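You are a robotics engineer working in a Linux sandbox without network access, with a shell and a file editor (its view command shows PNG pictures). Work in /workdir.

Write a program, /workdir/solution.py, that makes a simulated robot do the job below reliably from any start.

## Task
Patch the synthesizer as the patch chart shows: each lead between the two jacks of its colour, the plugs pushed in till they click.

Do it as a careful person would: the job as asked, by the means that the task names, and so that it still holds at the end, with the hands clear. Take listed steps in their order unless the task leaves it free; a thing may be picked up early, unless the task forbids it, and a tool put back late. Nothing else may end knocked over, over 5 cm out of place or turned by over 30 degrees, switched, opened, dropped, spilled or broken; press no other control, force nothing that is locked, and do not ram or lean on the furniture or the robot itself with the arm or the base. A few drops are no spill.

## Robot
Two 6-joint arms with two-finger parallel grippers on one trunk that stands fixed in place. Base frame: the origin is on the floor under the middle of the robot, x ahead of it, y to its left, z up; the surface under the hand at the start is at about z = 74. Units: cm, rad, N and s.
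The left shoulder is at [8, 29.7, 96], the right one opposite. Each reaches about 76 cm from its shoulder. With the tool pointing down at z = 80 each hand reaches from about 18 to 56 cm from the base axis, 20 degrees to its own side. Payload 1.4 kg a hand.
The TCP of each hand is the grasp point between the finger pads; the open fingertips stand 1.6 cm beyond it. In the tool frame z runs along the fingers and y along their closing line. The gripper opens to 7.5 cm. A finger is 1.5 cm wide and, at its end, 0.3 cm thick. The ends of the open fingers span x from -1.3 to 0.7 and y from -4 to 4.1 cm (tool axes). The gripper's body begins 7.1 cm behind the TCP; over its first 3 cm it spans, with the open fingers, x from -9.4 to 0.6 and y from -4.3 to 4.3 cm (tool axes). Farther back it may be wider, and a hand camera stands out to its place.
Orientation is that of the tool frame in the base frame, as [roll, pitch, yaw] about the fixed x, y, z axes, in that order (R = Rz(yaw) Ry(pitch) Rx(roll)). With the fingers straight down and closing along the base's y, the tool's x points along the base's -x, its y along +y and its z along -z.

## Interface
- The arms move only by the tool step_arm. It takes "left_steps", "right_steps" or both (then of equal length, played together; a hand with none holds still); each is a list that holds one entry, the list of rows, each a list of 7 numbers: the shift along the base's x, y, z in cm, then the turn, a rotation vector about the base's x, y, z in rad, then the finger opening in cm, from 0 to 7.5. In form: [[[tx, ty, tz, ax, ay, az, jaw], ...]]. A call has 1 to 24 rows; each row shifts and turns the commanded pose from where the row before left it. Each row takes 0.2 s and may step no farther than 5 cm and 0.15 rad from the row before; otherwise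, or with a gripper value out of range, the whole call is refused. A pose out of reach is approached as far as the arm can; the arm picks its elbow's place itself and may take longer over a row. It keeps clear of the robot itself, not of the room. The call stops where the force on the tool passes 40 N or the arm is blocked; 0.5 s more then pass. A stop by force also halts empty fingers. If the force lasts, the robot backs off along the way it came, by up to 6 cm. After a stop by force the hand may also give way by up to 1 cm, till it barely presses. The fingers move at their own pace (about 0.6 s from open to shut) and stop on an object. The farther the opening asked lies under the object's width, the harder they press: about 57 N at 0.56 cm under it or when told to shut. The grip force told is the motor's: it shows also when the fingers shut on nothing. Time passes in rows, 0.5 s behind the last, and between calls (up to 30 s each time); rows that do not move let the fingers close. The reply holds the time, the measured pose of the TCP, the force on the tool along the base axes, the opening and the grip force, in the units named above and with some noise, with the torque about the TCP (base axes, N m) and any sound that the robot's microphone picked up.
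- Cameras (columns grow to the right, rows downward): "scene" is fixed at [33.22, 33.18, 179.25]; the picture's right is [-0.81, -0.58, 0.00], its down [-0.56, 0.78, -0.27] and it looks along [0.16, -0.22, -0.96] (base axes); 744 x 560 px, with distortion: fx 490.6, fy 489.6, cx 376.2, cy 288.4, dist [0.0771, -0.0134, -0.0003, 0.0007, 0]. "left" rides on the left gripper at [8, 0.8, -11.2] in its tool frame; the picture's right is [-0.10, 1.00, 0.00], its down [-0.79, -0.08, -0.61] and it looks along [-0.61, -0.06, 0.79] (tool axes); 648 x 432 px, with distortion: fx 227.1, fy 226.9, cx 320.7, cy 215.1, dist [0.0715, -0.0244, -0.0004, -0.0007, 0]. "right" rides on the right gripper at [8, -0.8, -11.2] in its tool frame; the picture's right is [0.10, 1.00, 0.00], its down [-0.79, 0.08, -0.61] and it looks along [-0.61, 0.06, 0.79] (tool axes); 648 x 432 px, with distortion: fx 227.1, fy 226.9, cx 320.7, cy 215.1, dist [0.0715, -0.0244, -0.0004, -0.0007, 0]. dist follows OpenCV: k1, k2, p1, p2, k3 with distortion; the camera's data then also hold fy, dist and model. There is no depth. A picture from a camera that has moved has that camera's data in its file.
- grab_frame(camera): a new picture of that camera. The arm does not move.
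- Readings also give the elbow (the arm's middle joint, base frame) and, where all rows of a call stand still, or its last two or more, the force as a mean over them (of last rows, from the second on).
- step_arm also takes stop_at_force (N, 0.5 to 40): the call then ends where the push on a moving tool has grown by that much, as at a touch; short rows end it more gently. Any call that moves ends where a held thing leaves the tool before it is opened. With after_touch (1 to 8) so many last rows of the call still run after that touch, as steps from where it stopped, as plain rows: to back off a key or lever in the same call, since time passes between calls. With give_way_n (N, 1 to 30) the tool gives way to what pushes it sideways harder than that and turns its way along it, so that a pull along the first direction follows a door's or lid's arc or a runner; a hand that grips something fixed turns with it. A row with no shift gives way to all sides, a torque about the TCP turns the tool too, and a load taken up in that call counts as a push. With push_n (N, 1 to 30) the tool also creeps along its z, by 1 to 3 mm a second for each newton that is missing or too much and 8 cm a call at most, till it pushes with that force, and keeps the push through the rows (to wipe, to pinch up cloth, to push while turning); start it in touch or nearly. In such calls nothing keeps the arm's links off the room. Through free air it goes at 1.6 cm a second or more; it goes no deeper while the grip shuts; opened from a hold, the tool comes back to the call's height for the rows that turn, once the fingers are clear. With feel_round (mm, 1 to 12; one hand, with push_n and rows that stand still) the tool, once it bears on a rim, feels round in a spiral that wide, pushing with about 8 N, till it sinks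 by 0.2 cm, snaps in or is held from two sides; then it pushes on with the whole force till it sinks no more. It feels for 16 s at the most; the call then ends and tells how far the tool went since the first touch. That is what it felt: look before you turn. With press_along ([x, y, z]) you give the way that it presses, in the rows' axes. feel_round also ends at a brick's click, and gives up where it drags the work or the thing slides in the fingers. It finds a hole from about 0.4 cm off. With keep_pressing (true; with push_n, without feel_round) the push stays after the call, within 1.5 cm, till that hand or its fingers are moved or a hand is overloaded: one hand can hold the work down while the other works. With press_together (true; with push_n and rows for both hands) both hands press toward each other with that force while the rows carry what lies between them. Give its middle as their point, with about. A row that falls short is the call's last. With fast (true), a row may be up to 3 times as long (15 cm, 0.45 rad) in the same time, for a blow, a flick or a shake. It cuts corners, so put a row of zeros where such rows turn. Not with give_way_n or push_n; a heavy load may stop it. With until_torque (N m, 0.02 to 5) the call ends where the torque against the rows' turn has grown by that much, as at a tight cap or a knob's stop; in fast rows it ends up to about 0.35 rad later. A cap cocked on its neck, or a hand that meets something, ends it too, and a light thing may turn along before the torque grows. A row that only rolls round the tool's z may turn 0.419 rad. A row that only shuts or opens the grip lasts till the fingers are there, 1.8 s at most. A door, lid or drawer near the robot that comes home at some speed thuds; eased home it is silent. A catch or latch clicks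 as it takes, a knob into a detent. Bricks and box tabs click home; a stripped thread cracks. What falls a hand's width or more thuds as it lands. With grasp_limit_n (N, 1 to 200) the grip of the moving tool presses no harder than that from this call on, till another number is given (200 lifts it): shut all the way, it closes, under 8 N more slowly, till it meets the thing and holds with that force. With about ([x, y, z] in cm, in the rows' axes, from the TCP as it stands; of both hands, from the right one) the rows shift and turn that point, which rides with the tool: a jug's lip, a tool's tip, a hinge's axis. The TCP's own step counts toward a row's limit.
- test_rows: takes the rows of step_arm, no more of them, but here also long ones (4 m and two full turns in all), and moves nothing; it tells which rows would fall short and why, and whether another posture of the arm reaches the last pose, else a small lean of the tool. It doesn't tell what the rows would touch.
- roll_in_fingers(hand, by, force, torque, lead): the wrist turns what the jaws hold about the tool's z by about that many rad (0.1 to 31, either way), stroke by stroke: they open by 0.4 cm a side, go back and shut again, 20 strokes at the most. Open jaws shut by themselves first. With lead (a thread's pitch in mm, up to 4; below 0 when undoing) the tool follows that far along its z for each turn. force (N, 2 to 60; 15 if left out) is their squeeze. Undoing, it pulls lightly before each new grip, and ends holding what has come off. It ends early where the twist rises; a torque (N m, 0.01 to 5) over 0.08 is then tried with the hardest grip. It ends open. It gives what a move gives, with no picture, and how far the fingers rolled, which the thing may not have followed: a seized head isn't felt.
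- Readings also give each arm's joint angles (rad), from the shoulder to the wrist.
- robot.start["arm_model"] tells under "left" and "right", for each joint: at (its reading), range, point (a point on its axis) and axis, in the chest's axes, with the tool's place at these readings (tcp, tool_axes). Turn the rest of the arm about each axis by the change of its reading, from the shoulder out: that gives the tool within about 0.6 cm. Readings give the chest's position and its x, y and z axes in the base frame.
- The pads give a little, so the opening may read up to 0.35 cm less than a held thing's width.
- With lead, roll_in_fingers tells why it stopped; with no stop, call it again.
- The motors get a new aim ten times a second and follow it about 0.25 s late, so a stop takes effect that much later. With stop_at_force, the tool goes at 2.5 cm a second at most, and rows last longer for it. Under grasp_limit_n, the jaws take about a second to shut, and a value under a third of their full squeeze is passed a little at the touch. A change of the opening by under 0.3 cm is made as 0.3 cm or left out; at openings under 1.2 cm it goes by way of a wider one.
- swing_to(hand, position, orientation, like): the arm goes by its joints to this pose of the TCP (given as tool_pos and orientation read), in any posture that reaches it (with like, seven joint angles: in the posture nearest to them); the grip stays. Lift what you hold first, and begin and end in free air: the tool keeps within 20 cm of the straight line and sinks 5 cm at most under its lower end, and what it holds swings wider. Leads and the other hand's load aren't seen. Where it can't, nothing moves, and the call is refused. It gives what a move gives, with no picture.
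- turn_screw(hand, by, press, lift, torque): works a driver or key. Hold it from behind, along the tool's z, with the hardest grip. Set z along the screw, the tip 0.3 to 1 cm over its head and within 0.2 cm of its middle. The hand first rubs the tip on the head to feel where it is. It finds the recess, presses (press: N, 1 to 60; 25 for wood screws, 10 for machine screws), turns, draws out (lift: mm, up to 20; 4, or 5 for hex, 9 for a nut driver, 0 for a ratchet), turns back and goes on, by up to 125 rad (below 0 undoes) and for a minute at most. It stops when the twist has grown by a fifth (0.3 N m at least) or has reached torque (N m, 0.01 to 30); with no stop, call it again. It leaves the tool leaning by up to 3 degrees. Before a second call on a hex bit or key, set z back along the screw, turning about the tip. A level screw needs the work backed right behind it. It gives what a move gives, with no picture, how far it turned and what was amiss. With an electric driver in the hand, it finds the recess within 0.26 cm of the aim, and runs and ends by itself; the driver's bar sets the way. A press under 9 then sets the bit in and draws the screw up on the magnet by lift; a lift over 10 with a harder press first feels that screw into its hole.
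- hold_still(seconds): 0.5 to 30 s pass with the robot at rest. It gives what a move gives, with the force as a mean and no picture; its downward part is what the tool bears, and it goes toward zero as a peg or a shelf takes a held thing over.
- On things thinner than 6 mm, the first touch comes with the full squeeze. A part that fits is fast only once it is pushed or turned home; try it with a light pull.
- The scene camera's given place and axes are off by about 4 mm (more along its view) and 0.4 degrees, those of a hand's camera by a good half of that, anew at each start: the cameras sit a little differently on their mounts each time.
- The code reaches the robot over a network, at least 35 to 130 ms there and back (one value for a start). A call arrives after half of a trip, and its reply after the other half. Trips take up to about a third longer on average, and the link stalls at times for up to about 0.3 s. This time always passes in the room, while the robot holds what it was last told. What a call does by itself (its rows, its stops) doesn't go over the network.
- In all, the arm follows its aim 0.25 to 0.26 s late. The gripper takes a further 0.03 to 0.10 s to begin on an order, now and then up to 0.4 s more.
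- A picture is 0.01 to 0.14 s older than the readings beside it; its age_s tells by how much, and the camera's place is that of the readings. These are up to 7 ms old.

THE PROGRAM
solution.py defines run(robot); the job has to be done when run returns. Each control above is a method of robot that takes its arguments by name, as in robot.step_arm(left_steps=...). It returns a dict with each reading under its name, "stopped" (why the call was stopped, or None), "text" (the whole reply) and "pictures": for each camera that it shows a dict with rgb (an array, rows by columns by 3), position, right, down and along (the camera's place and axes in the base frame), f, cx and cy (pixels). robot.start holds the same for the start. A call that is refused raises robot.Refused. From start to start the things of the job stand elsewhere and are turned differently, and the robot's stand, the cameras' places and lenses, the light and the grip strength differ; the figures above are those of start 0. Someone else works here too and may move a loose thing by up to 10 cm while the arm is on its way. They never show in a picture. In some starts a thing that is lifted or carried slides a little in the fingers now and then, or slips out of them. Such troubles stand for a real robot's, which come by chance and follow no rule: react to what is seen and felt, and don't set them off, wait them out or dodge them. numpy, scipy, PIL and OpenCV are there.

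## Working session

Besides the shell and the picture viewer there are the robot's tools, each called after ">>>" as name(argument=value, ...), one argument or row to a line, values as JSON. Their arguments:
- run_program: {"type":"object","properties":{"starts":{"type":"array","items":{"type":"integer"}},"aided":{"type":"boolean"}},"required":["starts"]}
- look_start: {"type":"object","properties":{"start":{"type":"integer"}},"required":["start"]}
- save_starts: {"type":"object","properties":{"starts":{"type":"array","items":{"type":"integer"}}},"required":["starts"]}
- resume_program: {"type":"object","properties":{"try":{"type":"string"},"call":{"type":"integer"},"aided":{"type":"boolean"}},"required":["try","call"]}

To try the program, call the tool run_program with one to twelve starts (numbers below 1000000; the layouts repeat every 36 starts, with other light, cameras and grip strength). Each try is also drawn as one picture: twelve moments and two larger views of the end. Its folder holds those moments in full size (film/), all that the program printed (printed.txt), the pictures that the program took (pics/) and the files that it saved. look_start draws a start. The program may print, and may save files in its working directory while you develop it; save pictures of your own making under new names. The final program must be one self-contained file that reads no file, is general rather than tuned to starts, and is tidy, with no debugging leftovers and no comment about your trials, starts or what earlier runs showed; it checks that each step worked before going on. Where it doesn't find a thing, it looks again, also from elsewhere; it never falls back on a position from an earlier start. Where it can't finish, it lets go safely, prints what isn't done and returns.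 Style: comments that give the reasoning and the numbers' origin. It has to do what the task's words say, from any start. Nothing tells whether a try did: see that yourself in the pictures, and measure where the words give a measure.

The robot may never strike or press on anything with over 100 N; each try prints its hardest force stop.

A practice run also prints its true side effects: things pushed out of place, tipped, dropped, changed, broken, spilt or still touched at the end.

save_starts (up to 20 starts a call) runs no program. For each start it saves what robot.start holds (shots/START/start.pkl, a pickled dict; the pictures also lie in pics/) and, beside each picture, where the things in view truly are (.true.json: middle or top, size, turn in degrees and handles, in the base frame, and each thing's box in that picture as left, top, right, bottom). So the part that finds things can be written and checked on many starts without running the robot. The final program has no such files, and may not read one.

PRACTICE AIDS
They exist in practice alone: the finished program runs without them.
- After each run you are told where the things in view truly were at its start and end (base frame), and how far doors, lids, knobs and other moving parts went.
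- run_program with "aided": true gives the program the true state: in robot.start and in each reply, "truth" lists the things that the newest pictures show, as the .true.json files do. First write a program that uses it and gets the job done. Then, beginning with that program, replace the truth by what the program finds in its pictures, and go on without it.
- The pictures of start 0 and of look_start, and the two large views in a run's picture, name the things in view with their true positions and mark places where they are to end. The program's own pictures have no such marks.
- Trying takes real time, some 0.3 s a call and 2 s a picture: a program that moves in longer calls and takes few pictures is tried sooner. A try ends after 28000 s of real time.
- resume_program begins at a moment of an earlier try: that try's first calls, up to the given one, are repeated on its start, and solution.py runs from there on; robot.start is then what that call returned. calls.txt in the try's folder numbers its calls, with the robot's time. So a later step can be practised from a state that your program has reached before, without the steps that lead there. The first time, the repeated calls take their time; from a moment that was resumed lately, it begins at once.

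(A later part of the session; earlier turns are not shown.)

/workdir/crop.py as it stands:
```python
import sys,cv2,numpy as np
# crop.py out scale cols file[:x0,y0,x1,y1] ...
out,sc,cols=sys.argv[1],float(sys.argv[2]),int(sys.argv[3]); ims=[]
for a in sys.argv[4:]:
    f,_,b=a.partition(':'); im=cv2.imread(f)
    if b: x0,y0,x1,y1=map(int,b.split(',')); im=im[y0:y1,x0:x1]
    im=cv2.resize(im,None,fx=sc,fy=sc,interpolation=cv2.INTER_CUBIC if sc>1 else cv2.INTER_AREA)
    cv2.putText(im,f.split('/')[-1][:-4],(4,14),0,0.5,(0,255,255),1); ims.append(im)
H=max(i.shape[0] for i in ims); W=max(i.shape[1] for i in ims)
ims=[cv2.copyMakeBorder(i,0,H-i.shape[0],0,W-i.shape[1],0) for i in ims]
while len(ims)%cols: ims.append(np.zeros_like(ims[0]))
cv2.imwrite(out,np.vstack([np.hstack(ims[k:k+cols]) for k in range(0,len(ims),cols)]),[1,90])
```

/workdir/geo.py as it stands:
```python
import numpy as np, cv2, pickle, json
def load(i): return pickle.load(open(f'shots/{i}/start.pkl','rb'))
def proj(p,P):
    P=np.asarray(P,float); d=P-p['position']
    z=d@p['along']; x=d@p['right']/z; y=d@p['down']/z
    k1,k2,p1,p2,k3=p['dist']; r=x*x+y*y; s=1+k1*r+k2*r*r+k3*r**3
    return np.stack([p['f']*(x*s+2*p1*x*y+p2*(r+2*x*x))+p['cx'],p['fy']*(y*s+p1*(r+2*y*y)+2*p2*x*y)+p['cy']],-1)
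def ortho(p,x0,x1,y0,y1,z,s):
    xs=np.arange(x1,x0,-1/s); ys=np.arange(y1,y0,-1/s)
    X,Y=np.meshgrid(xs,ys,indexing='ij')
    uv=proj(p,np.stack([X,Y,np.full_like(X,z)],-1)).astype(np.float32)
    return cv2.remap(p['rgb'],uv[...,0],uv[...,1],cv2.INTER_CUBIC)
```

View /workdir/v/a.jpg

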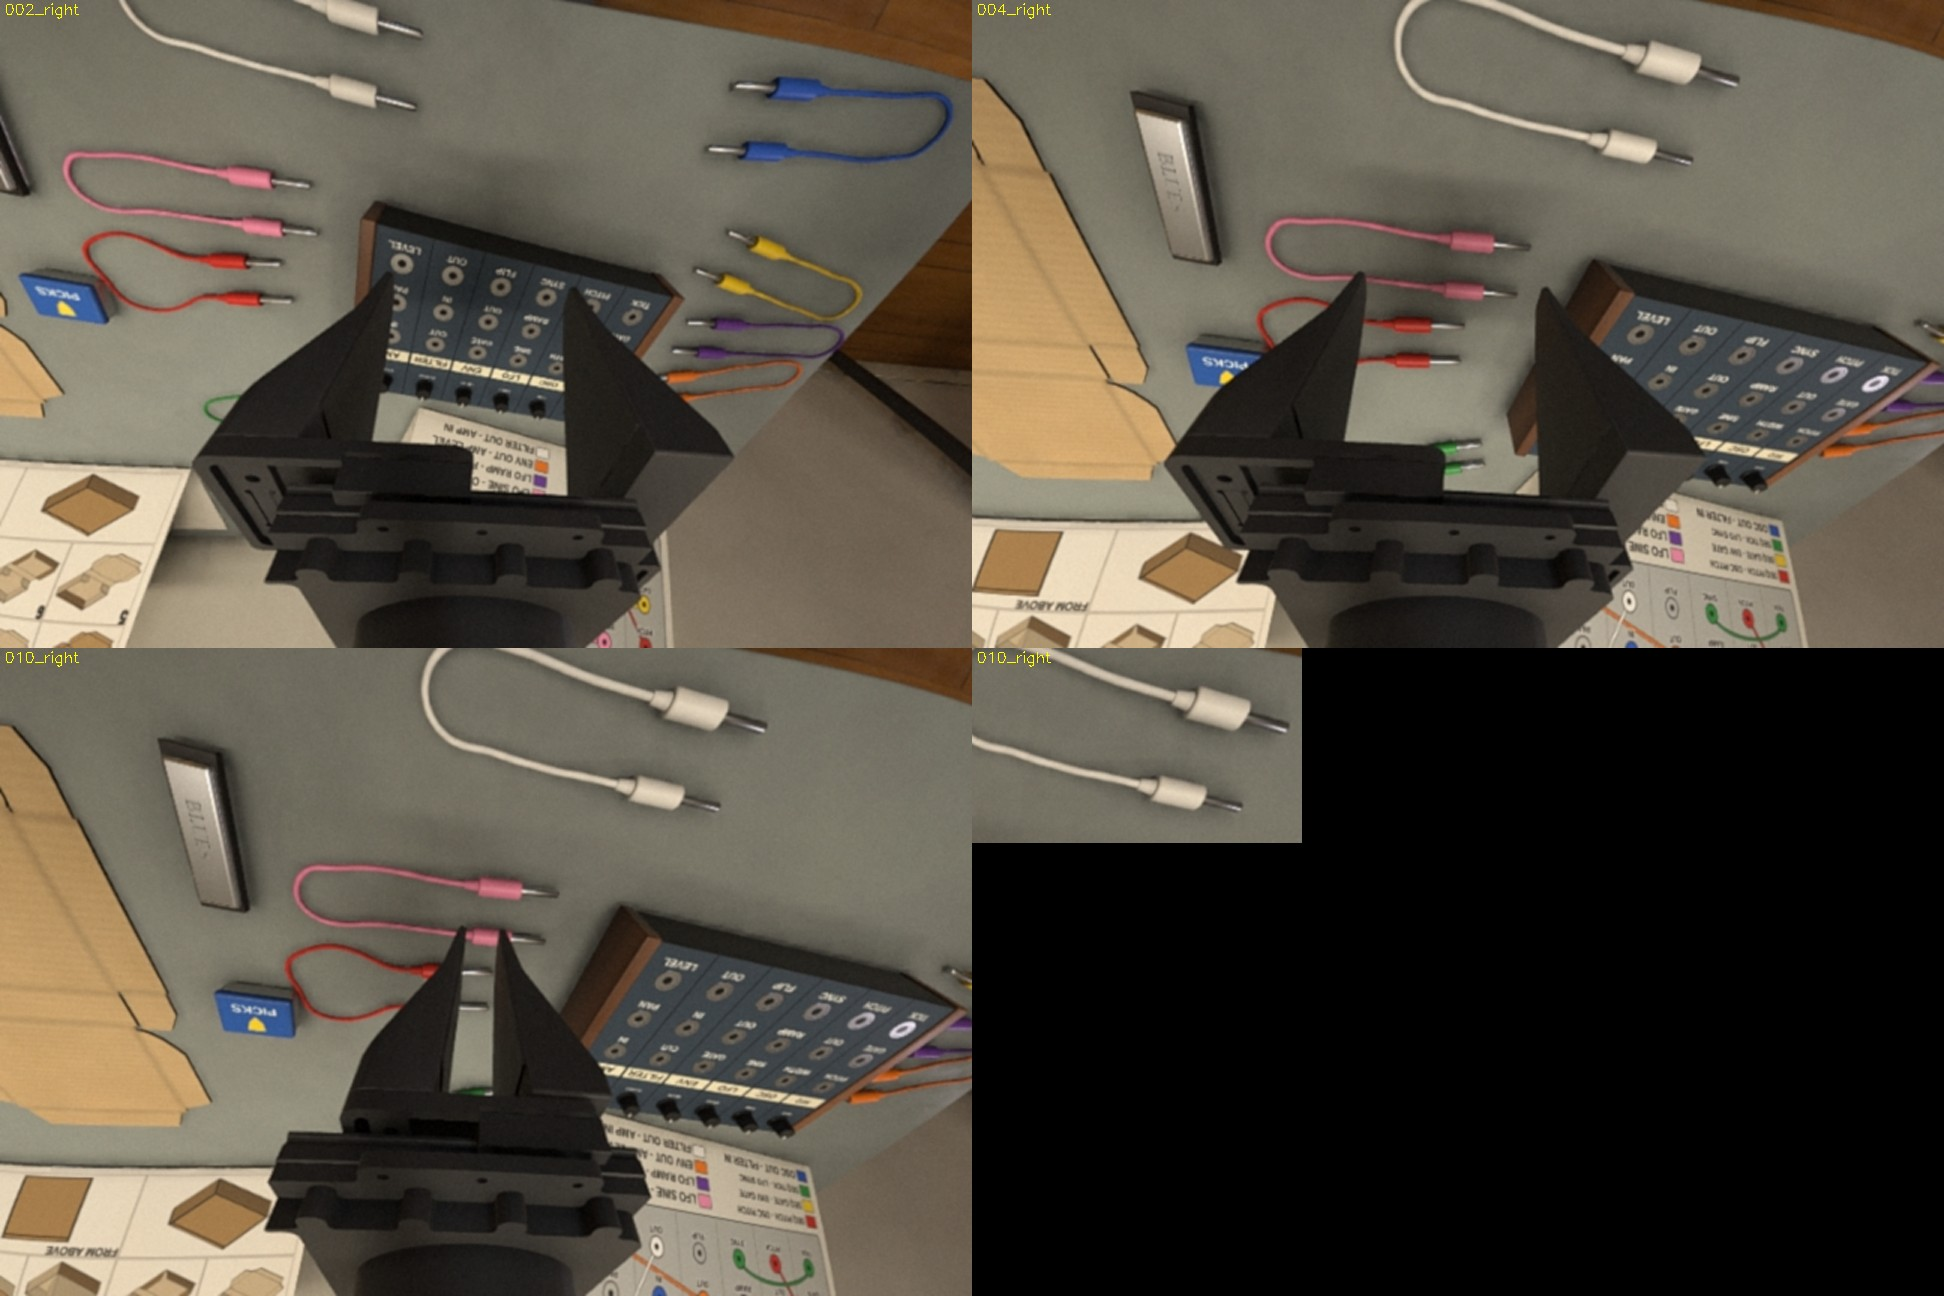

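View /workdir/v/b.jpg

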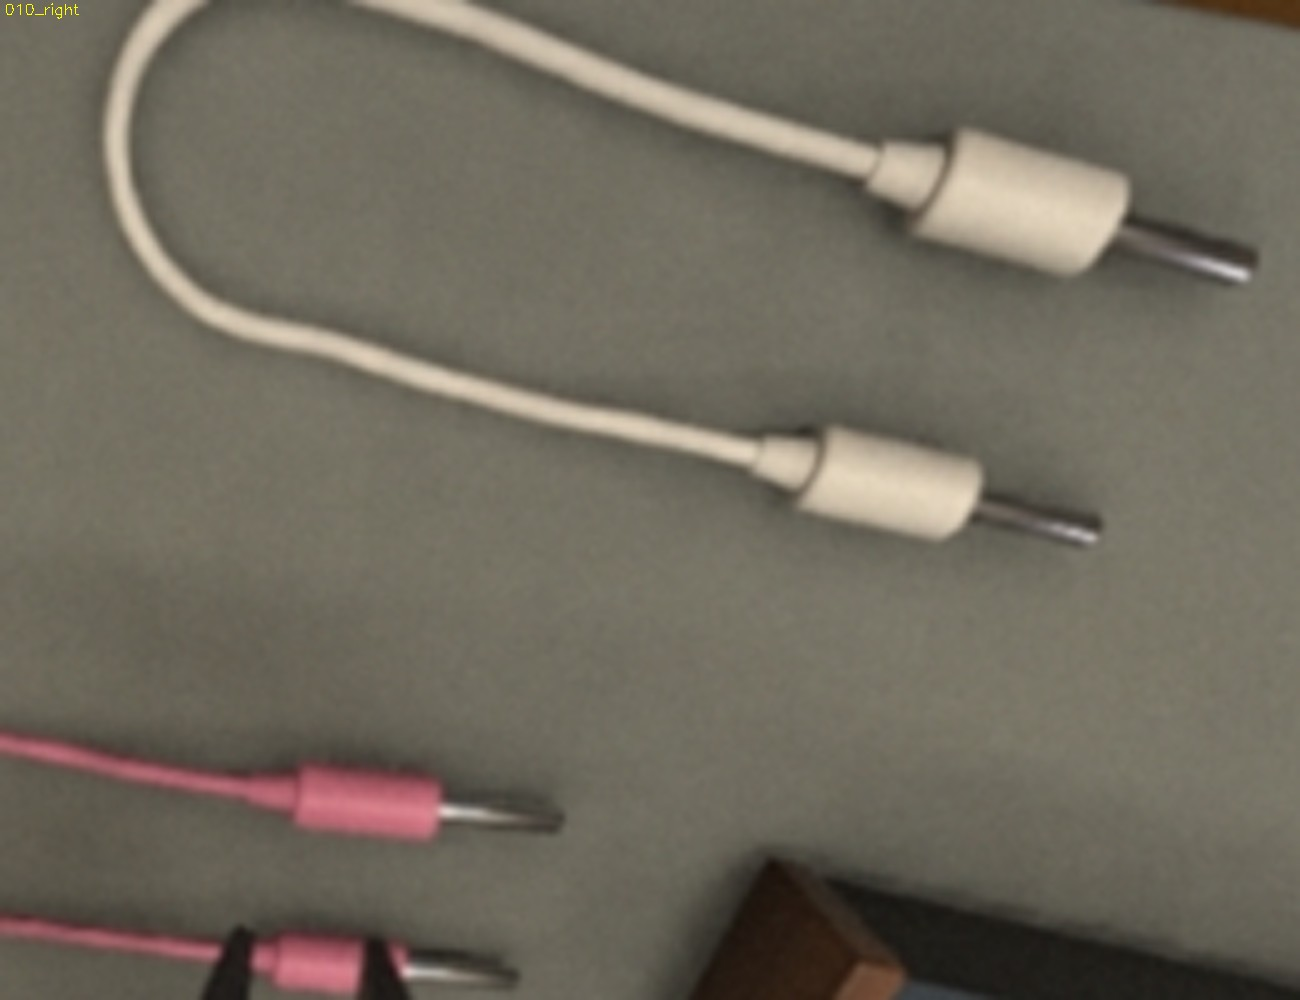

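```bash
cd /workdir; cat > kin.py <<'E'
import numpy as np
from scipy.spatial.transform import Rotation as Rot
def rv(v): return Rot.from_rotvec(v).as_matrix()
def unit(v): v=np.asarray(v,float); return v/np.linalg.norm(v)
def fk(m,q,chest=(0,0,96)):
    R=np.eye(3); t=np.zeros(3); pts=[]
    for p,a,q0,qq in zip(m['point'],m['axis'],m['at'],q):
        p=np.array(p); pts.append(R@p+t)
        if not any(a): continue
        Ri=rv(unit(a)*(qq-q0)); t=t+R@(p-Ri@p); R=R@Ri
    return R@np.array(m['tcp'])+t+chest, R@np.array(m['tool_axes']).T, np.array(pts)+chest
E
python3 - <<'E'
from kin import *; from geo import *
np.set_printoptions(precision=3,suppress=True,linewidth=150)
for i in [0,1,5]:
  s=load(i)
  for h in ['left','right']:
    m=s['arm_model'][h]
    p,R,pts=fk(m,[0,0,0,np.pi/2,np.pi/2,np.pi/2,0]); print(h,p,R.ravel()); print(pts.ravel())
m=load(0)['arm_model']['right']
for j in [0,1,3,4,5,6]:
    q=np.array([0,0,0,np.pi/2,np.pi/2,np.pi/2,0]); q[j]+=0.1
    p,R,pts=fk(m,q); print(j,p,R[:,2],R[:,0])
m=load(0)['arm_model']['left']
for j in [0,1,3,4,5,6]:
    q=np.array([0,0,0,np.pi/2,np.pi/2,np.pi/2,0]); q[j]+=0.1
    p,R,pts=fk(m,q); print(j,p,R[:,2],R[:,0])
for c in ['left','right']:
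  for i in range(0,36,7):
    s=load(i); P=s['pictures'][c]; R=Rot.from_euler('xyz',s[c+'_orientation']).as_matrix()
    print(c,R.T@(P['position']-s[c+'_tool_pos']),R.T@P['right'],R.T@P['along'],P['f'],P['fy'],P['cx'],P['cy'],P['dist'])
E
```

```text
left [ 28.104  30.004 104.369] [-1. -0.  0. -0.  1.  0. -0.  0. -1.]
[  6.     30.     91.91    7.997  29.998  96.      7.997  29.998  96.      8.003  29.999 122.397  32.493  29.995 128.406  36.446  30.002 120.999
  32.496  29.996 117.475]
right [ 28.098 -30.003 104.363] [-1. -0. -0. -0.  1. -0.  0. -0. -1.]
[  6.    -30.     91.91    8.002 -29.997  96.      8.002 -29.997  96.      7.999 -29.998 122.399  32.503 -29.998 128.395  36.452 -29.999 120.994
  32.503 -29.998 117.465]
left [ 28.105  30.002 104.37 ] [-1.  0.  0.  0.  1. -0. -0. -0. -1.]
[  6.     30.     91.91    7.995  29.996  96.      7.995  29.996  96.      8.001  30.001 122.405  32.505  29.995 128.403  36.447  29.996 120.999
  32.506  29.998 117.473]
right [ 28.105 -30.001 104.375] [-1.  0.  0.  0.  1. -0. -0. -0. -1.]
[  6.    -30.     91.91    8.005 -29.995  96.      8.005 -29.995  96.      8.003 -29.997 122.402  32.497 -29.999 128.4    36.446 -30.002 120.998
  32.499 -29.997 117.47 ]
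left [ 28.104  30.004 104.37 ] [-1. -0. -0. -0.  1. -0.  0. -0. -1.]
[  6.     30.     91.91    8.004  29.997  96.      8.004  29.997  96.      7.999  30.    122.396  32.503  29.995 128.392  36.453  29.997 121.
  32.499  29.998 117.462]
right [ 28.103 -30.004 104.363] [-1. -0. -0. -0.  1. -0.  0. -0. -1.]
[  6.    -30.     91.91    8.004 -30.001  96.      8.004 -30.001  96.      8.004 -29.994 122.401  32.499 -30.    128.402  36.446 -29.998 121.
  32.498 -29.998 117.472]
0 [ 27.988 -27.797 104.363] [-0. -0. -1.] [-0.995 -0.1    0.   ]
1 [ 28.832 -30.003 102.315] [-0.1   -0.    -0.995] [-0.995 -0.     0.1  ]
3 [ 26.197 -30.003 102.447] [-0.1   -0.    -0.995] [-0.995 -0.     0.1  ]
4 [ 25.721 -30.003 104.923] [-0.1   -0.    -0.995] [-0.995 -0.     0.1  ]
5 [ 28.098 -31.664 104.447] [-0.    -0.1   -0.995] [-1. -0.  0.]
6 [ 28.119 -29.563 104.363] [-0. -0. -1.] [-0.995  0.1    0.   ]
0 [ 27.994  27.797 104.369] [ 0.  0. -1.] [-0.995  0.1   -0.   ]
1 [ 28.839  30.004 102.32 ] [-0.1    0.    -0.995] [-0.995 -0.     0.1  ]
3 [ 26.204  30.004 102.452] [-0.1    0.    -0.995] [-0.995 -0.     0.1  ]
4 [ 25.726  30.004 104.927] [-0.1    0.    -0.995] [-0.995 -0.     0.1  ]
5 [ 28.104  31.664 104.452] [ 0.     0.1   -0.995] [-1. -0. -0.]
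6 [ 28.125  29.566 104.369] [ 0.  0. -1.] [-0.995 -0.1   -0.   ]
left [  7.993   0.87  -11.262] [-0.097  0.995  0.001] [-0.61  -0.061  0.79 ] 227.1 226.9 320.7 215.1 [ 0.071 -0.024 -0.    -0.001  0.   ]
left [  7.934   0.845 -11.209] [-0.099  0.995 -0.001] [-0.608 -0.06   0.792] 227.1 226.9 320.7 215.1 [ 0.071 -0.024 -0.    -0.001  0.   ]
left [  7.945   0.873 -11.26 ] [-0.099  0.995  0.001] [-0.608 -0.061  0.791] 227.1 226.9 320.7 215.1 [ 0.071 -0.024 -0.    -0.001  0.   ]
left [  8.075   0.807 -11.239] [-0.098  0.995  0.001] [-0.609 -0.061  0.791] 227.1 226.9 320.7 215.1 [ 0.071 -0.024 -0.    -0.001  0.   ]
left [  7.961   0.708 -11.238] [-0.098  0.995  0.   ] [-0.609 -0.06   0.791] 227.1 226.9 320.7 215.1 [ 0.071 -0.024 -0.    -0.001  0.   ]
left [  7.839   0.781 -11.261] [-0.097  0.995  0.001] [-0.608 -0.06   0.792] 227.1 226.9 320.7 215.1 [ 0.071 -0.024 -0.    -0.001  0.   ]
right [  7.969  -0.75  -11.107] [0.098 0.995 0.001] [-0.609  0.059  0.791] 227.1 226.9 320.7 215.1 [ 0.071 -0.024 -0.    -0.001  0.   ]
right [  8.     -0.763 -11.115] [ 0.096  0.995 -0.   ] [-0.608  0.059  0.792] 227.1 226.9 320.7 215.1 [ 0.071 -0.024 -0.    -0.001  0.   ]
right [  7.972  -0.766 -11.111] [0.095 0.995 0.   ] [-0.608  0.058  0.792] 227.1 226.9 320.7 215.1 [ 0.071 -0.024 -0.    -0.001  0.   ]
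right [  7.943  -0.832 -11.063] [0.097 0.995 0.   ] [-0.609  0.059  0.791] 227.1 226.9 320.7 215.1 [ 0.071 -0.024 -0.    -0.001  0.   ]
right [  7.891  -0.815 -11.105] [0.097 0.995 0.   ] [-0.608  0.059  0.792] 227.1 226.9 320.7 215.1 [ 0.071 -0.024 -0.    -0.001  0.   ]
right [  7.961  -0.691 -11.088] [ 0.098  0.995 -0.   ] [-0.609  0.06   0.791] 227.1 226.9 320.7 215.1 [ 0.071 -0.024 -0.    -0.001  0.   ]
```

```bash
cd /workdir; cat >> kin.py <<'E'
LIM=np.array([[-2.58,3.02],[-1.536,2.059],[0.035,3.054],[-1.536,1.536],[0.035,3.107],[-2.059,2.059]])
SIDE={'left':1,'right':-1}
def Rz(a): return rv([0,0,a])
def Ry(a): return rv([0,a,0])
def Rx(a): return rv([a,0,0])
DOWN=np.diag([-1.,1,-1])
def ik(h,p,R):
    s=SIDE[h]
    W=p-4.4*R[:,0]-16.63*R[:,2]
    psi=np.arctan2(W[1]-30*s,W[0]-6); r=np.hypot(W[1]-30*s,W[0]-6)-2
    Rp=Rz(-psi)@R; z=Rp[:,2]
    a5=-np.arcsin(np.clip(z[1],-1,1)); phi=np.arctan2(-z[0],-z[2])
    M=(Ry(phi)@Rx(-a5)@DOWN).T@Rp
    a6=np.arctan2(M[1,0],M[0,0])
    u,v=r+7.4*np.sin(phi),W[2]-96+7.4*np.cos(phi)
    L1,L2=26.4,np.hypot(24.5,6); D=np.hypot(u,v)
    c=(D*D-L1*L1-L2*L2)/(2*L1*L2)
    if abs(c)>1: return None
    bend=np.arccos(c)
    q2=np.arctan2(u,v)-np.arctan2(L2*np.sin(bend),L1+L2*np.cos(bend))
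    q3=bend+np.arctan2(6,24.5)
    q4=phi-q2-q3+np.pi
    return np.array([-s*psi,q2,q3,q4,np.pi/2+a5,-s*a6])
def margin(h,p,R):
    q=ik(h,np.asarray(p,float),R)
    if q is None: return -1
    return min(np.minimum(q-LIM[:,0],LIM[:,1]-q).min(),q[2]-0.5)
def tool(yaw,lean=0):
    # yaw: heading of the tool's -x (away from the camera); lean>0: camera goes down, fingers point along the heading
    return Rz(yaw)@Ry(-lean)@DOWN
E
python3 - <<'E'
from kin import *; from geo import *
np.set_printoptions(precision=3,suppress=True,linewidth=150)
s=load(0)
for h in ['left','right']:
  for k in range(3):
    q=np.array([0.3,0.4,0,1.3,0.9,1.2,0.7])+np.random.randn(7)*0.3; q[2]=0
    p,R,_=fk(s['arm_model'][h],q); print(q[[0,1,3,4,5,6]],ik(h,p,R))
# reach map for right hand at z=84 : min lean outward
for z in [84,90]:
  print('z',z)
  for x in range(60,30,-4):
    row=''
    for y in range(20,-44,-4):
        yaw=np.arctan2(y+30,x-6); best='  --'
        for lean in range(0,60,5):
            if margin('right',[x,y,z],tool(yaw,np.radians(lean)))>0.03: best='%4d'%lean; break
        row+=best
    print(x,row)
  print('  ',''.join('%4d'%y for y in range(20,-44,-4)))
E
```

```text
[0.419 0.226 1.071 0.606 1.098 0.887] [0.418 0.226 1.071 0.606 2.044 0.887]
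[0.286 0.142 1.167 0.16  1.77  0.225] [0.285 0.142 1.167 0.16  1.372 0.225]
[-0.001  0.46   1.097  0.52   1.249  0.244] [-0.002  0.46   1.097  0.52   1.893  0.244]
[0.522 0.125 1.467 0.975 0.888 0.269] [0.522 0.125 1.468 0.975 0.888 0.269]
[0.209 0.431 1.068 0.518 1.326 0.968] [0.209 0.431 1.068 0.518 1.326 0.968]
[0.793 0.159 0.948 1.374 0.698 0.874] [0.793 0.159 0.949 1.373 0.698 0.874]
z 84
60   --  --  55  45  40  35  30  30  25  25  20  20  20  20  20  20
56   --  50  45  40  35  30  25  20  15  15  10  10  10  10  10  10
52   50  45  40  30  25  20  15  10  10   5   0   0   0   0   0   0
48   45  40  30  25  20  15  10   5   0   0   0   0   0   0   0   0
44   40  30  25  20  10   5   0   0   0   0   0   0   0   0   0   0
40   35  25  20  10   5   0   0   0   0   0   0   0   0   0   0   0
36   30  20  15   5   0   0   0   0   0   0   0   0   0   0   0   0
32   25  15  10   0   0   0   0   0   0   0   0   0   0   0   0   0
     20  16  12   8   4   0  -4  -8 -12 -16 -20 -24 -28 -32 -36 -40
z 90
60   --  --  55  50  45  40  35  30  30  25  25  25  25  25  25  25
56   --  55  50  40  35  30  30  25  20  20  15  15  15  15  15  15
52   55  50  40  35  30  25  20  15  10  10   5   5   5   5   5   5
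48   50  40  35  30  25  15  10  10   5   0   0   0   0   0   0   0
44   40  35  30  20  15  10   5   0   0   0   0   0   0   0   0   0
40   35  30  25  15  10   5   0   0   0   0   0   0   0   0   0   0
36   30  25  15  10   5   0   0   0   0   0   0   0   0   0   0   0
32   30  20  10   5   0   0   0   0   0   0   0   0   0   0   0   0
     20  16  12   8   4   0  -4  -8 -12 -16 -20 -24 -28 -32 -36 -40
```

```bash
cd /workdir; sed -i 's/np.pi\/2+a5/np.pi\/2-a5/' kin.py; cat > dev.py <<'E'
import sys; sys.path.insert(0,'/workdir')
from kin import *
import pickle
np.set_printoptions(precision=2,suppress=True,linewidth=150)
class Dev:
    def __init__(s,robot):
        s.r=robot; s.last=robot.start; s.cmd={}; s.jaw={}; s.n=0
        if 'left_tool_pos' not in s.last: s.last=robot.hold_still(seconds=0.5)
        for h in SIDE: s.cmd[h]=s.pose(h); s.jaw[h]=min(7.5,s.last[h+'_grip_width']) if s.last[h+'_grasp_force']<5 else 0
    def pose(s,h): return np.array(s.last[h+'_tool_pos']),Rot.from_euler('xyz',s.last[h+'_orientation']).as_matrix()
    def note(s,r,tag=''):
        s.last=r
        ex={k:v for k,v in r.items() if not any(k.endswith(e) for e in ['tool_pos','orientation','ft_force','wrist_torque','grip_width','grasp_force','joint angles','elbow',"tool's z of",'mean force']) and k not in ('text','t','pictures','truth','chest position','chest axes') and v is not None}
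        print(r['t'],tag,*[f"{h[0]}:{r[h+'_tool_pos']} F{r[h+'_ft_force']} w{r[h+'_grip_width']} g{r[h+'_grasp_force']}" for h in SIDE],ex)
    def go(s,tg,speed=3.,rs=0.12,settle=0,**kw):
        # tg: {hand:(p,R,jaw)}
        n=1; d={}
        for h,(p,R,j) in tg.items():
            p0,R0=s.cmd[h]; p=p0 if p is None else np.array(p,float); R=R0 if R is None else R
            w=Rot.from_matrix(R@R0.T).as_rotvec(); d[h]=(p-p0,w); s.cmd[h]=(p,R)
            if j is not None: s.jaw[h]=j
            n=max(n,int(np.ceil(np.linalg.norm(p-p0)/speed)),int(np.ceil(np.linalg.norm(w)/rs)))
        rows={h:[[*map(float,dp/n),*map(float,w/n),float(s.jaw[h])]]*n+[[0,0,0,0,0,0,float(s.jaw[h])]]*settle for h,(dp,w) in d.items()}
        for k in range(0,n+settle,24):
            r=s.r.step_arm(**{h+'_steps':[rows[h][k:k+24]] for h in rows},**kw); s.note(r,'go')
            if r['stopped'] or any('out of reach' in k for k in r):
                for h in tg: s.cmd[h]=s.pose(h)
                break
        return r
    def mv(s,h,p=None,R=None,jaw=None,**kw): return s.go({h:(p,R,jaw)},**kw)
    def by(s,h,d,**kw): return s.go({h:(s.cmd[h][0]+d,None,None)},**kw)
    def pic(s,*cams):
        for c in cams:
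            r=s.r.grab_frame(camera=c); s.n+=1
            pickle.dump((r,{k:v for k,v in s.last.items() if k!='pictures'}),open(f'f{s.n:03d}_{c}.pkl','wb'))
        return r['pictures'][c]
    def wait(s,t): s.note(s.r.hold_still(seconds=t),'hold')
E
cat > solution.py <<'E'
import sys; sys.path.insert(0,'/workdir')
from dev import *
rad=np.radians
def run(robot):
    d=Dev(robot)
    # pink plug at 37.7,-22.1 pointing +y ; barrel centre about 0.9 behind the centre
    R=tool(rad(90),0)
    d.go({'right':([37.7,-23,84],R,3.0),'left':([30,22,100],tool(rad(-50),rad(40)),7.5)})
    d.pic('right','scene')
    d.mv('right',[37.7,-23,78.5]); d.pic('right')
    d.mv('right',[37.7,-23,75.9],speed=1); d.pic('right')
    d.mv('right',jaw=0,settle=3); d.pic('right')
    d.mv('right',[37.7,-23,84],speed=2); d.pic('right','scene')
    d.mv('right',[35,-20,95],speed=2); d.pic('right','scene','left')
    d.go({'right':([32,-12,112],tool(rad(60),rad(45)),None),'left':([28,10,92],tool(rad(-70),rad(50)),7.5)},speed=2); d.pic('right','scene','left')
    d.wait(1); d.pic('left'); d.wait(3); d.pic('left')
E
```

```text
(no output)
```

>>> run_program(
  starts=[0],
)

```text
start 0: the program ran to its end; ended at 20 s after 24 calls; force stops 0; side effects: patch pink plug a is still touched; picture: runs/005_start0/film.png
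truly, at the start (base frame, cm): red patch lead middle [48.6, -35.2, 74.3]; red plug middle [45.8, -26.0, 74.7], turned -27.0 degrees; red plug middle [49.9, -25.7, 74.7], turned -56.0 degrees; yellow patch lead middle [42.4, 32.2, 74.3]; yellow plug middle [38.0, 23.0, 74.7], turned -39.0 degrees; yellow plug middle [42.0, 22.0, 74.7], turned -95.0 degrees; green patch lead middle [67.8, -30.3, 74.3]; green plug middle [63.2, -21.3, 74.7], turned -14.0 degrees; green plug middle [67.3, -20.2, 74.7], turned -57.0 degrees; blue patch lead middle [27.7, 27.2, 74.3]; blue plug middle [26.3, 17.2, 74.7], turned -74.0 degrees; blue plug middle [30.5, 17.5, 74.7], turned -17.0 degrees; pink patch lead middle [39.9, -32.1, 74.3]; pink plug middle [37.7, -22.1, 74.7], turned -26.0 degrees; pink plug middle [41.9, -22.1, 74.7], turned -30.0 degrees; purple patch lead middle [48.9, 34.4, 74.3]
truly, at the end (base frame, cm): red patch lead middle [48.6, -35.2, 74.3]; red plug middle [45.8, -26.0, 74.7], turned -27.0 degrees; red plug middle [49.9, -25.7, 74.7], turned -56.0 degrees; yellow patch lead middle [42.4, 32.2, 74.3]; yellow plug middle [38.0, 23.0, 74.7], turned -39.0 degrees; yellow plug middle [42.0, 22.0, 74.7], turned -95.0 degrees; green patch lead middle [67.8, -30.3, 74.3]; green plug middle [63.2, -21.3, 74.7], turned -14.0 degrees; green plug middle [67.3, -20.2, 74.7], turned -57.0 degrees; blue patch lead middle [27.7, 27.2, 74.3]; blue plug middle [26.3, 17.2, 74.7], turned -74.0 degrees; blue plug middle [30.5, 17.5, 74.7], turned -17.0 degrees; pink patch lead middle [29.8, -15.5, 96.3]; pink plug middle [32.4, -11.3, 111.3], turned -125.0 degrees; pink plug middle [31.4, -16.4, 79.7], turned -113.0 degrees; purple patch lead middle [48.9, 34.4, 74.3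]
3.5 go l:[30.01, 21.87, 99.98] F[1.8, -0.5, 2.7] w7.49 g0.1 r:[37.78, -22.92, 84.06] F[3.9, 2.0, -0.6] w3.04 g0.0 {}
4.8 go l:[30.06, 21.91, 100.03] F[-0.1, -0.9, 1.0] w7.49 g0.1 r:[37.7, -22.92, 78.56] F[-3.5, -1.2, 1.9] w3.04 g0.0 {}
6.1 go l:[30.05, 21.91, 100.03] F[-0.2, -1.0, 0.5] w7.49 g0.1 r:[37.67, -23.01, 76.01] F[-0.1, 0.3, 1.0] w3.04 g0.0 {}
7.8 go l:[30.05, 21.91, 100.03] F[-0.1, -0.8, 1.2] w7.49 g0.1 r:[37.69, -23.03, 75.98] F[-0.9, -0.8, 0.6] w1.25 g57.2 {}
9.5 go l:[30.05, 21.91, 100.02] F[0.2, -0.8, 1.0] w7.49 g0.1 r:[37.74, -22.95, 83.96] F[-0.6, 0.3, -1.3] w1.25 g57.5 {}
11.4 go l:[30.05, 21.91, 100.02] F[-0.3, -0.4, 1.6] w7.49 g0.0 r:[34.79, -20.08, 94.84] F[-0.1, -0.3, -1.9] w1.25 g56.7 {}
14.5 go l:[28.0, 9.94, 92.11] F[-0.1, 1.0, 1.4] w7.49 g0.0 r:[31.86, -12.1, 111.87] F[1.5, 0.2, 0.7] w1.25 g56.9 {}
16.4 hold l:[27.95, 9.93, 92.01] F[0.5, 0.5, 0.9] w7.49 g0.0 r:[31.86, -12.1, 111.86] F[2.3, -0.2, 1.2] w1.25 g56.7 {}
20.0 hold l:[27.94, 9.94, 92.0] F[-0.8, -0.3, 1.7] w7.49 g0.0 r:[31.85, -12.1, 111.86] F[1.0, 1.3, 0.2] w1.25 g57.2 {}
```

```bash
cd /workdir; ls runs/005_start0/pics/*.png | tail -n +4 | xargs python3 crop.py v/a.jpg 0.75 4
```

```text
(no output)
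```

View /workdir/v/a.jpg

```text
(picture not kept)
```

```bash
cd /workdir; python3 - <<'E'
from geo import *
ims=[]
for i,(x,y) in [(10,(44,-5)),(21,(42,-9)),(23,(50,-1)),(5,(52,7))]:
    s=load(i); im=ortho(s['pictures']['scene'],x-16,x+16,y-23,y+23,79.5,20)[:,:,::-1].copy()
    ims.append(im)
cv2.imwrite('v/a.jpg',np.vstack([np.hstack(ims[:2]),np.hstack(ims[2:])]))
E
```

```text
(no output)
```

View /workdir/v/a.jpg

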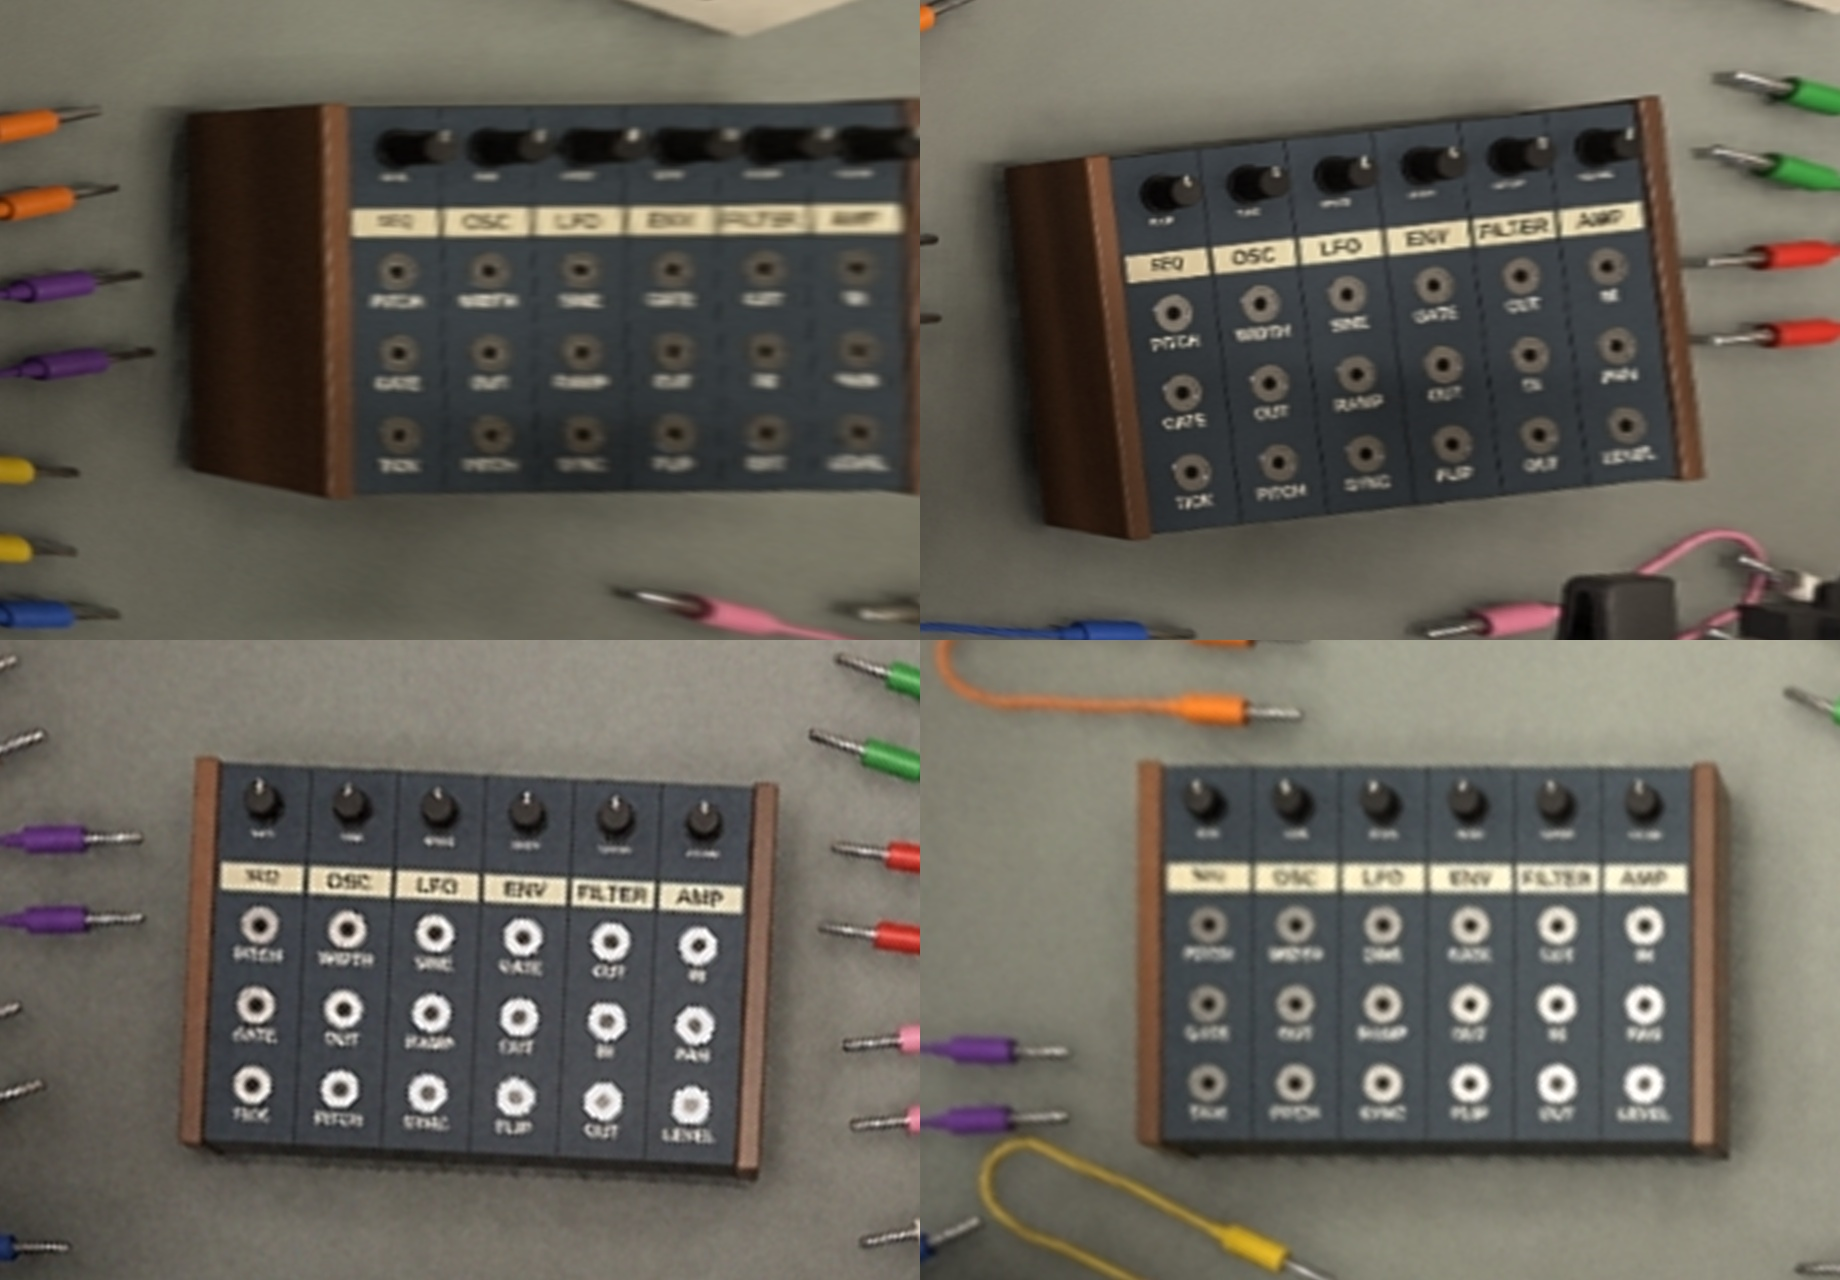

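```bash
cd /workdir; cat > solution.py <<'E'
import sys; sys.path.insert(0,'/workdir')
from dev import *
rad=np.radians
def low(d,name):
    r=d.r.grab_frame(camera='left')
    P=[t for t in r['truth'] if t['name']==name]; P.sort(key=lambda t:t['centre'][2]); print(P[0]); return np.array(P[0]['centre'])
def run(robot):
    d=Dev(robot)
    d.mv('right',[34,2,122],tool(rad(55),rad(75)),speed=2)
    R=tool(rad(-45),rad(52)); z=R[:,2]; hd=unit([z[0],z[1],0])
    for k in range(6): d.wait(0.7); c=low(d,'pink plug')
    g=c+[0,0,0.9]
    p=g-R@np.array([-0.3,0,0.7])
    d.mv('left',p-5*hd,R,4.0); d.pic('left','right','scene'); c=low(d,'pink plug')
    g=c+[0,0,0.9]
    p=g-R@np.array([-0.3,0,0.7])
    d.mv('left',p,speed=1); low(d,'pink plug'); d.pic('right')
    d.mv('left',jaw=0,settle=3); low(d,'pink plug'); d.pic('right','scene')
E
```

```text
(no output)
```

>>> resume_program(
  try="runs/005_start0",
  call=23,
  aided=true,
)

```text
start 0: the program ran to its end; ended at 36 s after 25 calls; force stops 0; side effects: patch pink plug a is still touched; patch pink lead is still touched; picture: runs/006_start0/film.png
truly, at the start (base frame, cm): red patch lead middle [48.6, -35.2, 74.3]; red plug middle [45.8, -26.0, 74.7], turned -27.0 degrees; red plug middle [49.9, -25.7, 74.7], turned -56.0 degrees; yellow patch lead middle [42.4, 32.2, 74.3]; yellow plug middle [38.0, 23.0, 74.7], turned -39.0 degrees; yellow plug middle [42.0, 22.0, 74.7], turned -95.0 degrees; green patch lead middle [67.8, -30.3, 74.3]; green plug middle [63.2, -21.3, 74.7], turned -14.0 degrees; green plug middle [67.3, -20.2, 74.7], turned -57.0 degrees; blue patch lead middle [27.7, 27.2, 74.3]; blue plug middle [26.3, 17.2, 74.7], turned -74.0 degrees; blue plug middle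 [30.5, 17.5, 74.7], turned -17.0 degrees; pink patch lead middle [39.9, -32.1, 74.3]; pink plug middle [37.7, -22.1, 74.7], turned -26.0 degrees; pink plug middle [41.9, -22.1, 74.7], turned -30.0 degrees; purple patch lead middle [48.9, 34.4, 74.3]
truly, at the end (base frame, cm): red patch lead middle [48.6, -35.2, 74.3]; red plug middle [45.8, -26.0, 74.7], turned -27.0 degrees; red plug middle [49.9, -25.7, 74.7], turned -56.0 degrees; yellow patch lead middle [42.4, 32.2, 74.3]; yellow plug middle [38.0, 23.0, 74.7], turned -39.0 degrees; yellow plug middle [42.0, 22.0, 74.7], turned -95.0 degrees; green patch lead middle [67.8, -30.3, 74.3]; green plug middle [63.2, -21.3, 74.7], turned -14.0 degrees; green plug middle [67.3, -20.2, 74.7], turned -57.0 degrees; blue patch lead middle [27.7, 27.2, 74.3]; blue plug middle [26.3, 17.2, 74.7], turned -74.0 degrees; blue plug middle [30.5, 17.5, 74.7], turned -17.0 degrees; pink patch lead middle [34.4, 0.0, 104.9]; pink plug middle [35.1, 2.6, 121.4], turned -129.0 degrees; pink plug middle [35.9, -1.9, 88.3], turned -120.0 degrees; purple patch lead middle [48.9, 34.4, 74.3]
22.4 go l:[27.93, 9.93, 92.0] F[-0.8, 0.4, 0.7] w7.49 g0.0 r:[34.17, 2.09, 121.85] F[-2.0, -3.3, -4.4] w1.25 g56.9 {}
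23.7 hold l:[27.93, 9.93, 92.0] F[0.1, -0.2, 0.0] w7.49 g0.0 r:[34.15, 2.09, 121.85] F[-0.9, -1.8, -1.9] w1.25 g56.4 {}
{'name': 'pink plug', 'centre': [34.4, 1.3, 88.1], 'size': [1.4, 1.4, 7.2], 'yaw': -123.0, 'tilt': 4, 'foot_top_z': [84.5, 91.8]}
25.1 hold l:[27.93, 9.93, 92.0] F[-0.9, 0.5, 0.6] w7.49 g0.1 r:[34.15, 2.09, 121.86] F[-1.1, -1.2, -1.7] w1.25 g57.1 {}
{'name': 'pink plug', 'centre': [33.4, -2.4, 88.4], 'size': [1.4, 1.4, 7.2], 'yaw': -125.0, 'tilt': 5, 'foot_top_z': [84.7, 92.1]}
26.5 hold l:[27.93, 9.93, 92.0] F[-0.7, -0.3, 1.0] w7.49 g0.1 r:[34.15, 2.09, 121.87] F[-0.9, -1.3, -2.5] w1.25 g57.2 {}
{'name': 'pink plug', 'centre': [35.6, 1.1, 88.2], 'size': [1.4, 1.4, 7.2], 'yaw': -122.0, 'tilt': 6, 'foot_top_z': [84.5, 91.9]}
27.9 hold l:[27.93, 9.93, 91.99] F[0.3, 1.0, -0.8] w7.49 g0.0 r:[34.16, 2.09, 121.87] F[-0.3, -2.1, -1.1] w1.25 g57.2 {}
{'name': 'pink plug', 'centre': [34.7, 1.5, 88.2], 'size': [1.4, 1.4, 7.2], 'yaw': -123.0, 'tilt': 5, 'foot_top_z': [84.5, 91.8]}
29.4 hold l:[27.92, 9.93, 91.99] F[-0.5, 0.1, -0.5] w7.49 g0.1 r:[34.16, 2.09, 121.88] F[-1.3, -1.7, -2.2] w1.25 g56.9 {}
{'name': 'pink plug', 'centre': [33.7, -1.5, 88.3], 'size': [1.4, 1.4, 7.2], 'yaw': -124.0, 'tilt': 3, 'foot_top_z': [84.6, 91.9]}
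30.8 hold l:[27.92, 9.93, 91.99] F[-0.7, 0.1, 1.1] w7.49 g0.0 r:[34.16, 2.1, 121.88] F[-0.6, -0.7, -1.8] w1.25 g57.0 {}
{'name': 'pink plug', 'centre': [35.0, -0.3, 88.2], 'size': [1.4, 1.4, 7.2], 'yaw': -123.0, 'tilt': 4, 'foot_top_z': [84.6, 91.9]}
32.3 go l:[31.1, 4.01, 89.27] F[-2.4, 2.6, 0.0] w3.99 g0.0 r:[34.15, 2.1, 121.88] F[0.1, 0.0, 0.0] w1.25 g57.1 {}
{'name': 'pink plug', 'centre': [34.0, -0.6, 88.2], 'size': [1.4, 1.4, 7.2], 'yaw': -124.0, 'tilt': 2, 'foot_top_z': [84.6, 91.8]}
34.3 go l:[33.59, -0.09, 89.42] F[-0.3, 1.8, -0.2] w3.99 g0.0 r:[34.15, 2.1, 121.87] F[-0.1, -1.0, 1.2] w1.25 g57.3 {}
{'name': 'pink plug', 'centre': [35.8, -1.7, 88.4], 'size': [1.4, 1.4, 7.2], 'yaw': -118.0, 'tilt': 3, 'foot_top_z': [84.7, 92.0]}
36.1 go l:[33.6, -0.08, 89.37] F[-0.8, 1.1, 0.5] w0.0 g43.8 r:[34.15, 2.1, 121.87] F[0.0, 0.3, 0.1] w1.25 g57.0 {}
{'name': 'pink plug', 'centre': [36.3, -1.5, 88.3], 'size': [1.4, 1.4, 7.2], 'yaw': -118.0, 'tilt': 5, 'foot_top_z': [84.7, 92.0]}
```

```bash
cd /workdir; ls runs/006_start0/pics/*.png | tail -n 8 | xargs python3 crop.py v/a.jpg 0.7 4
```

```text
(no output)
```

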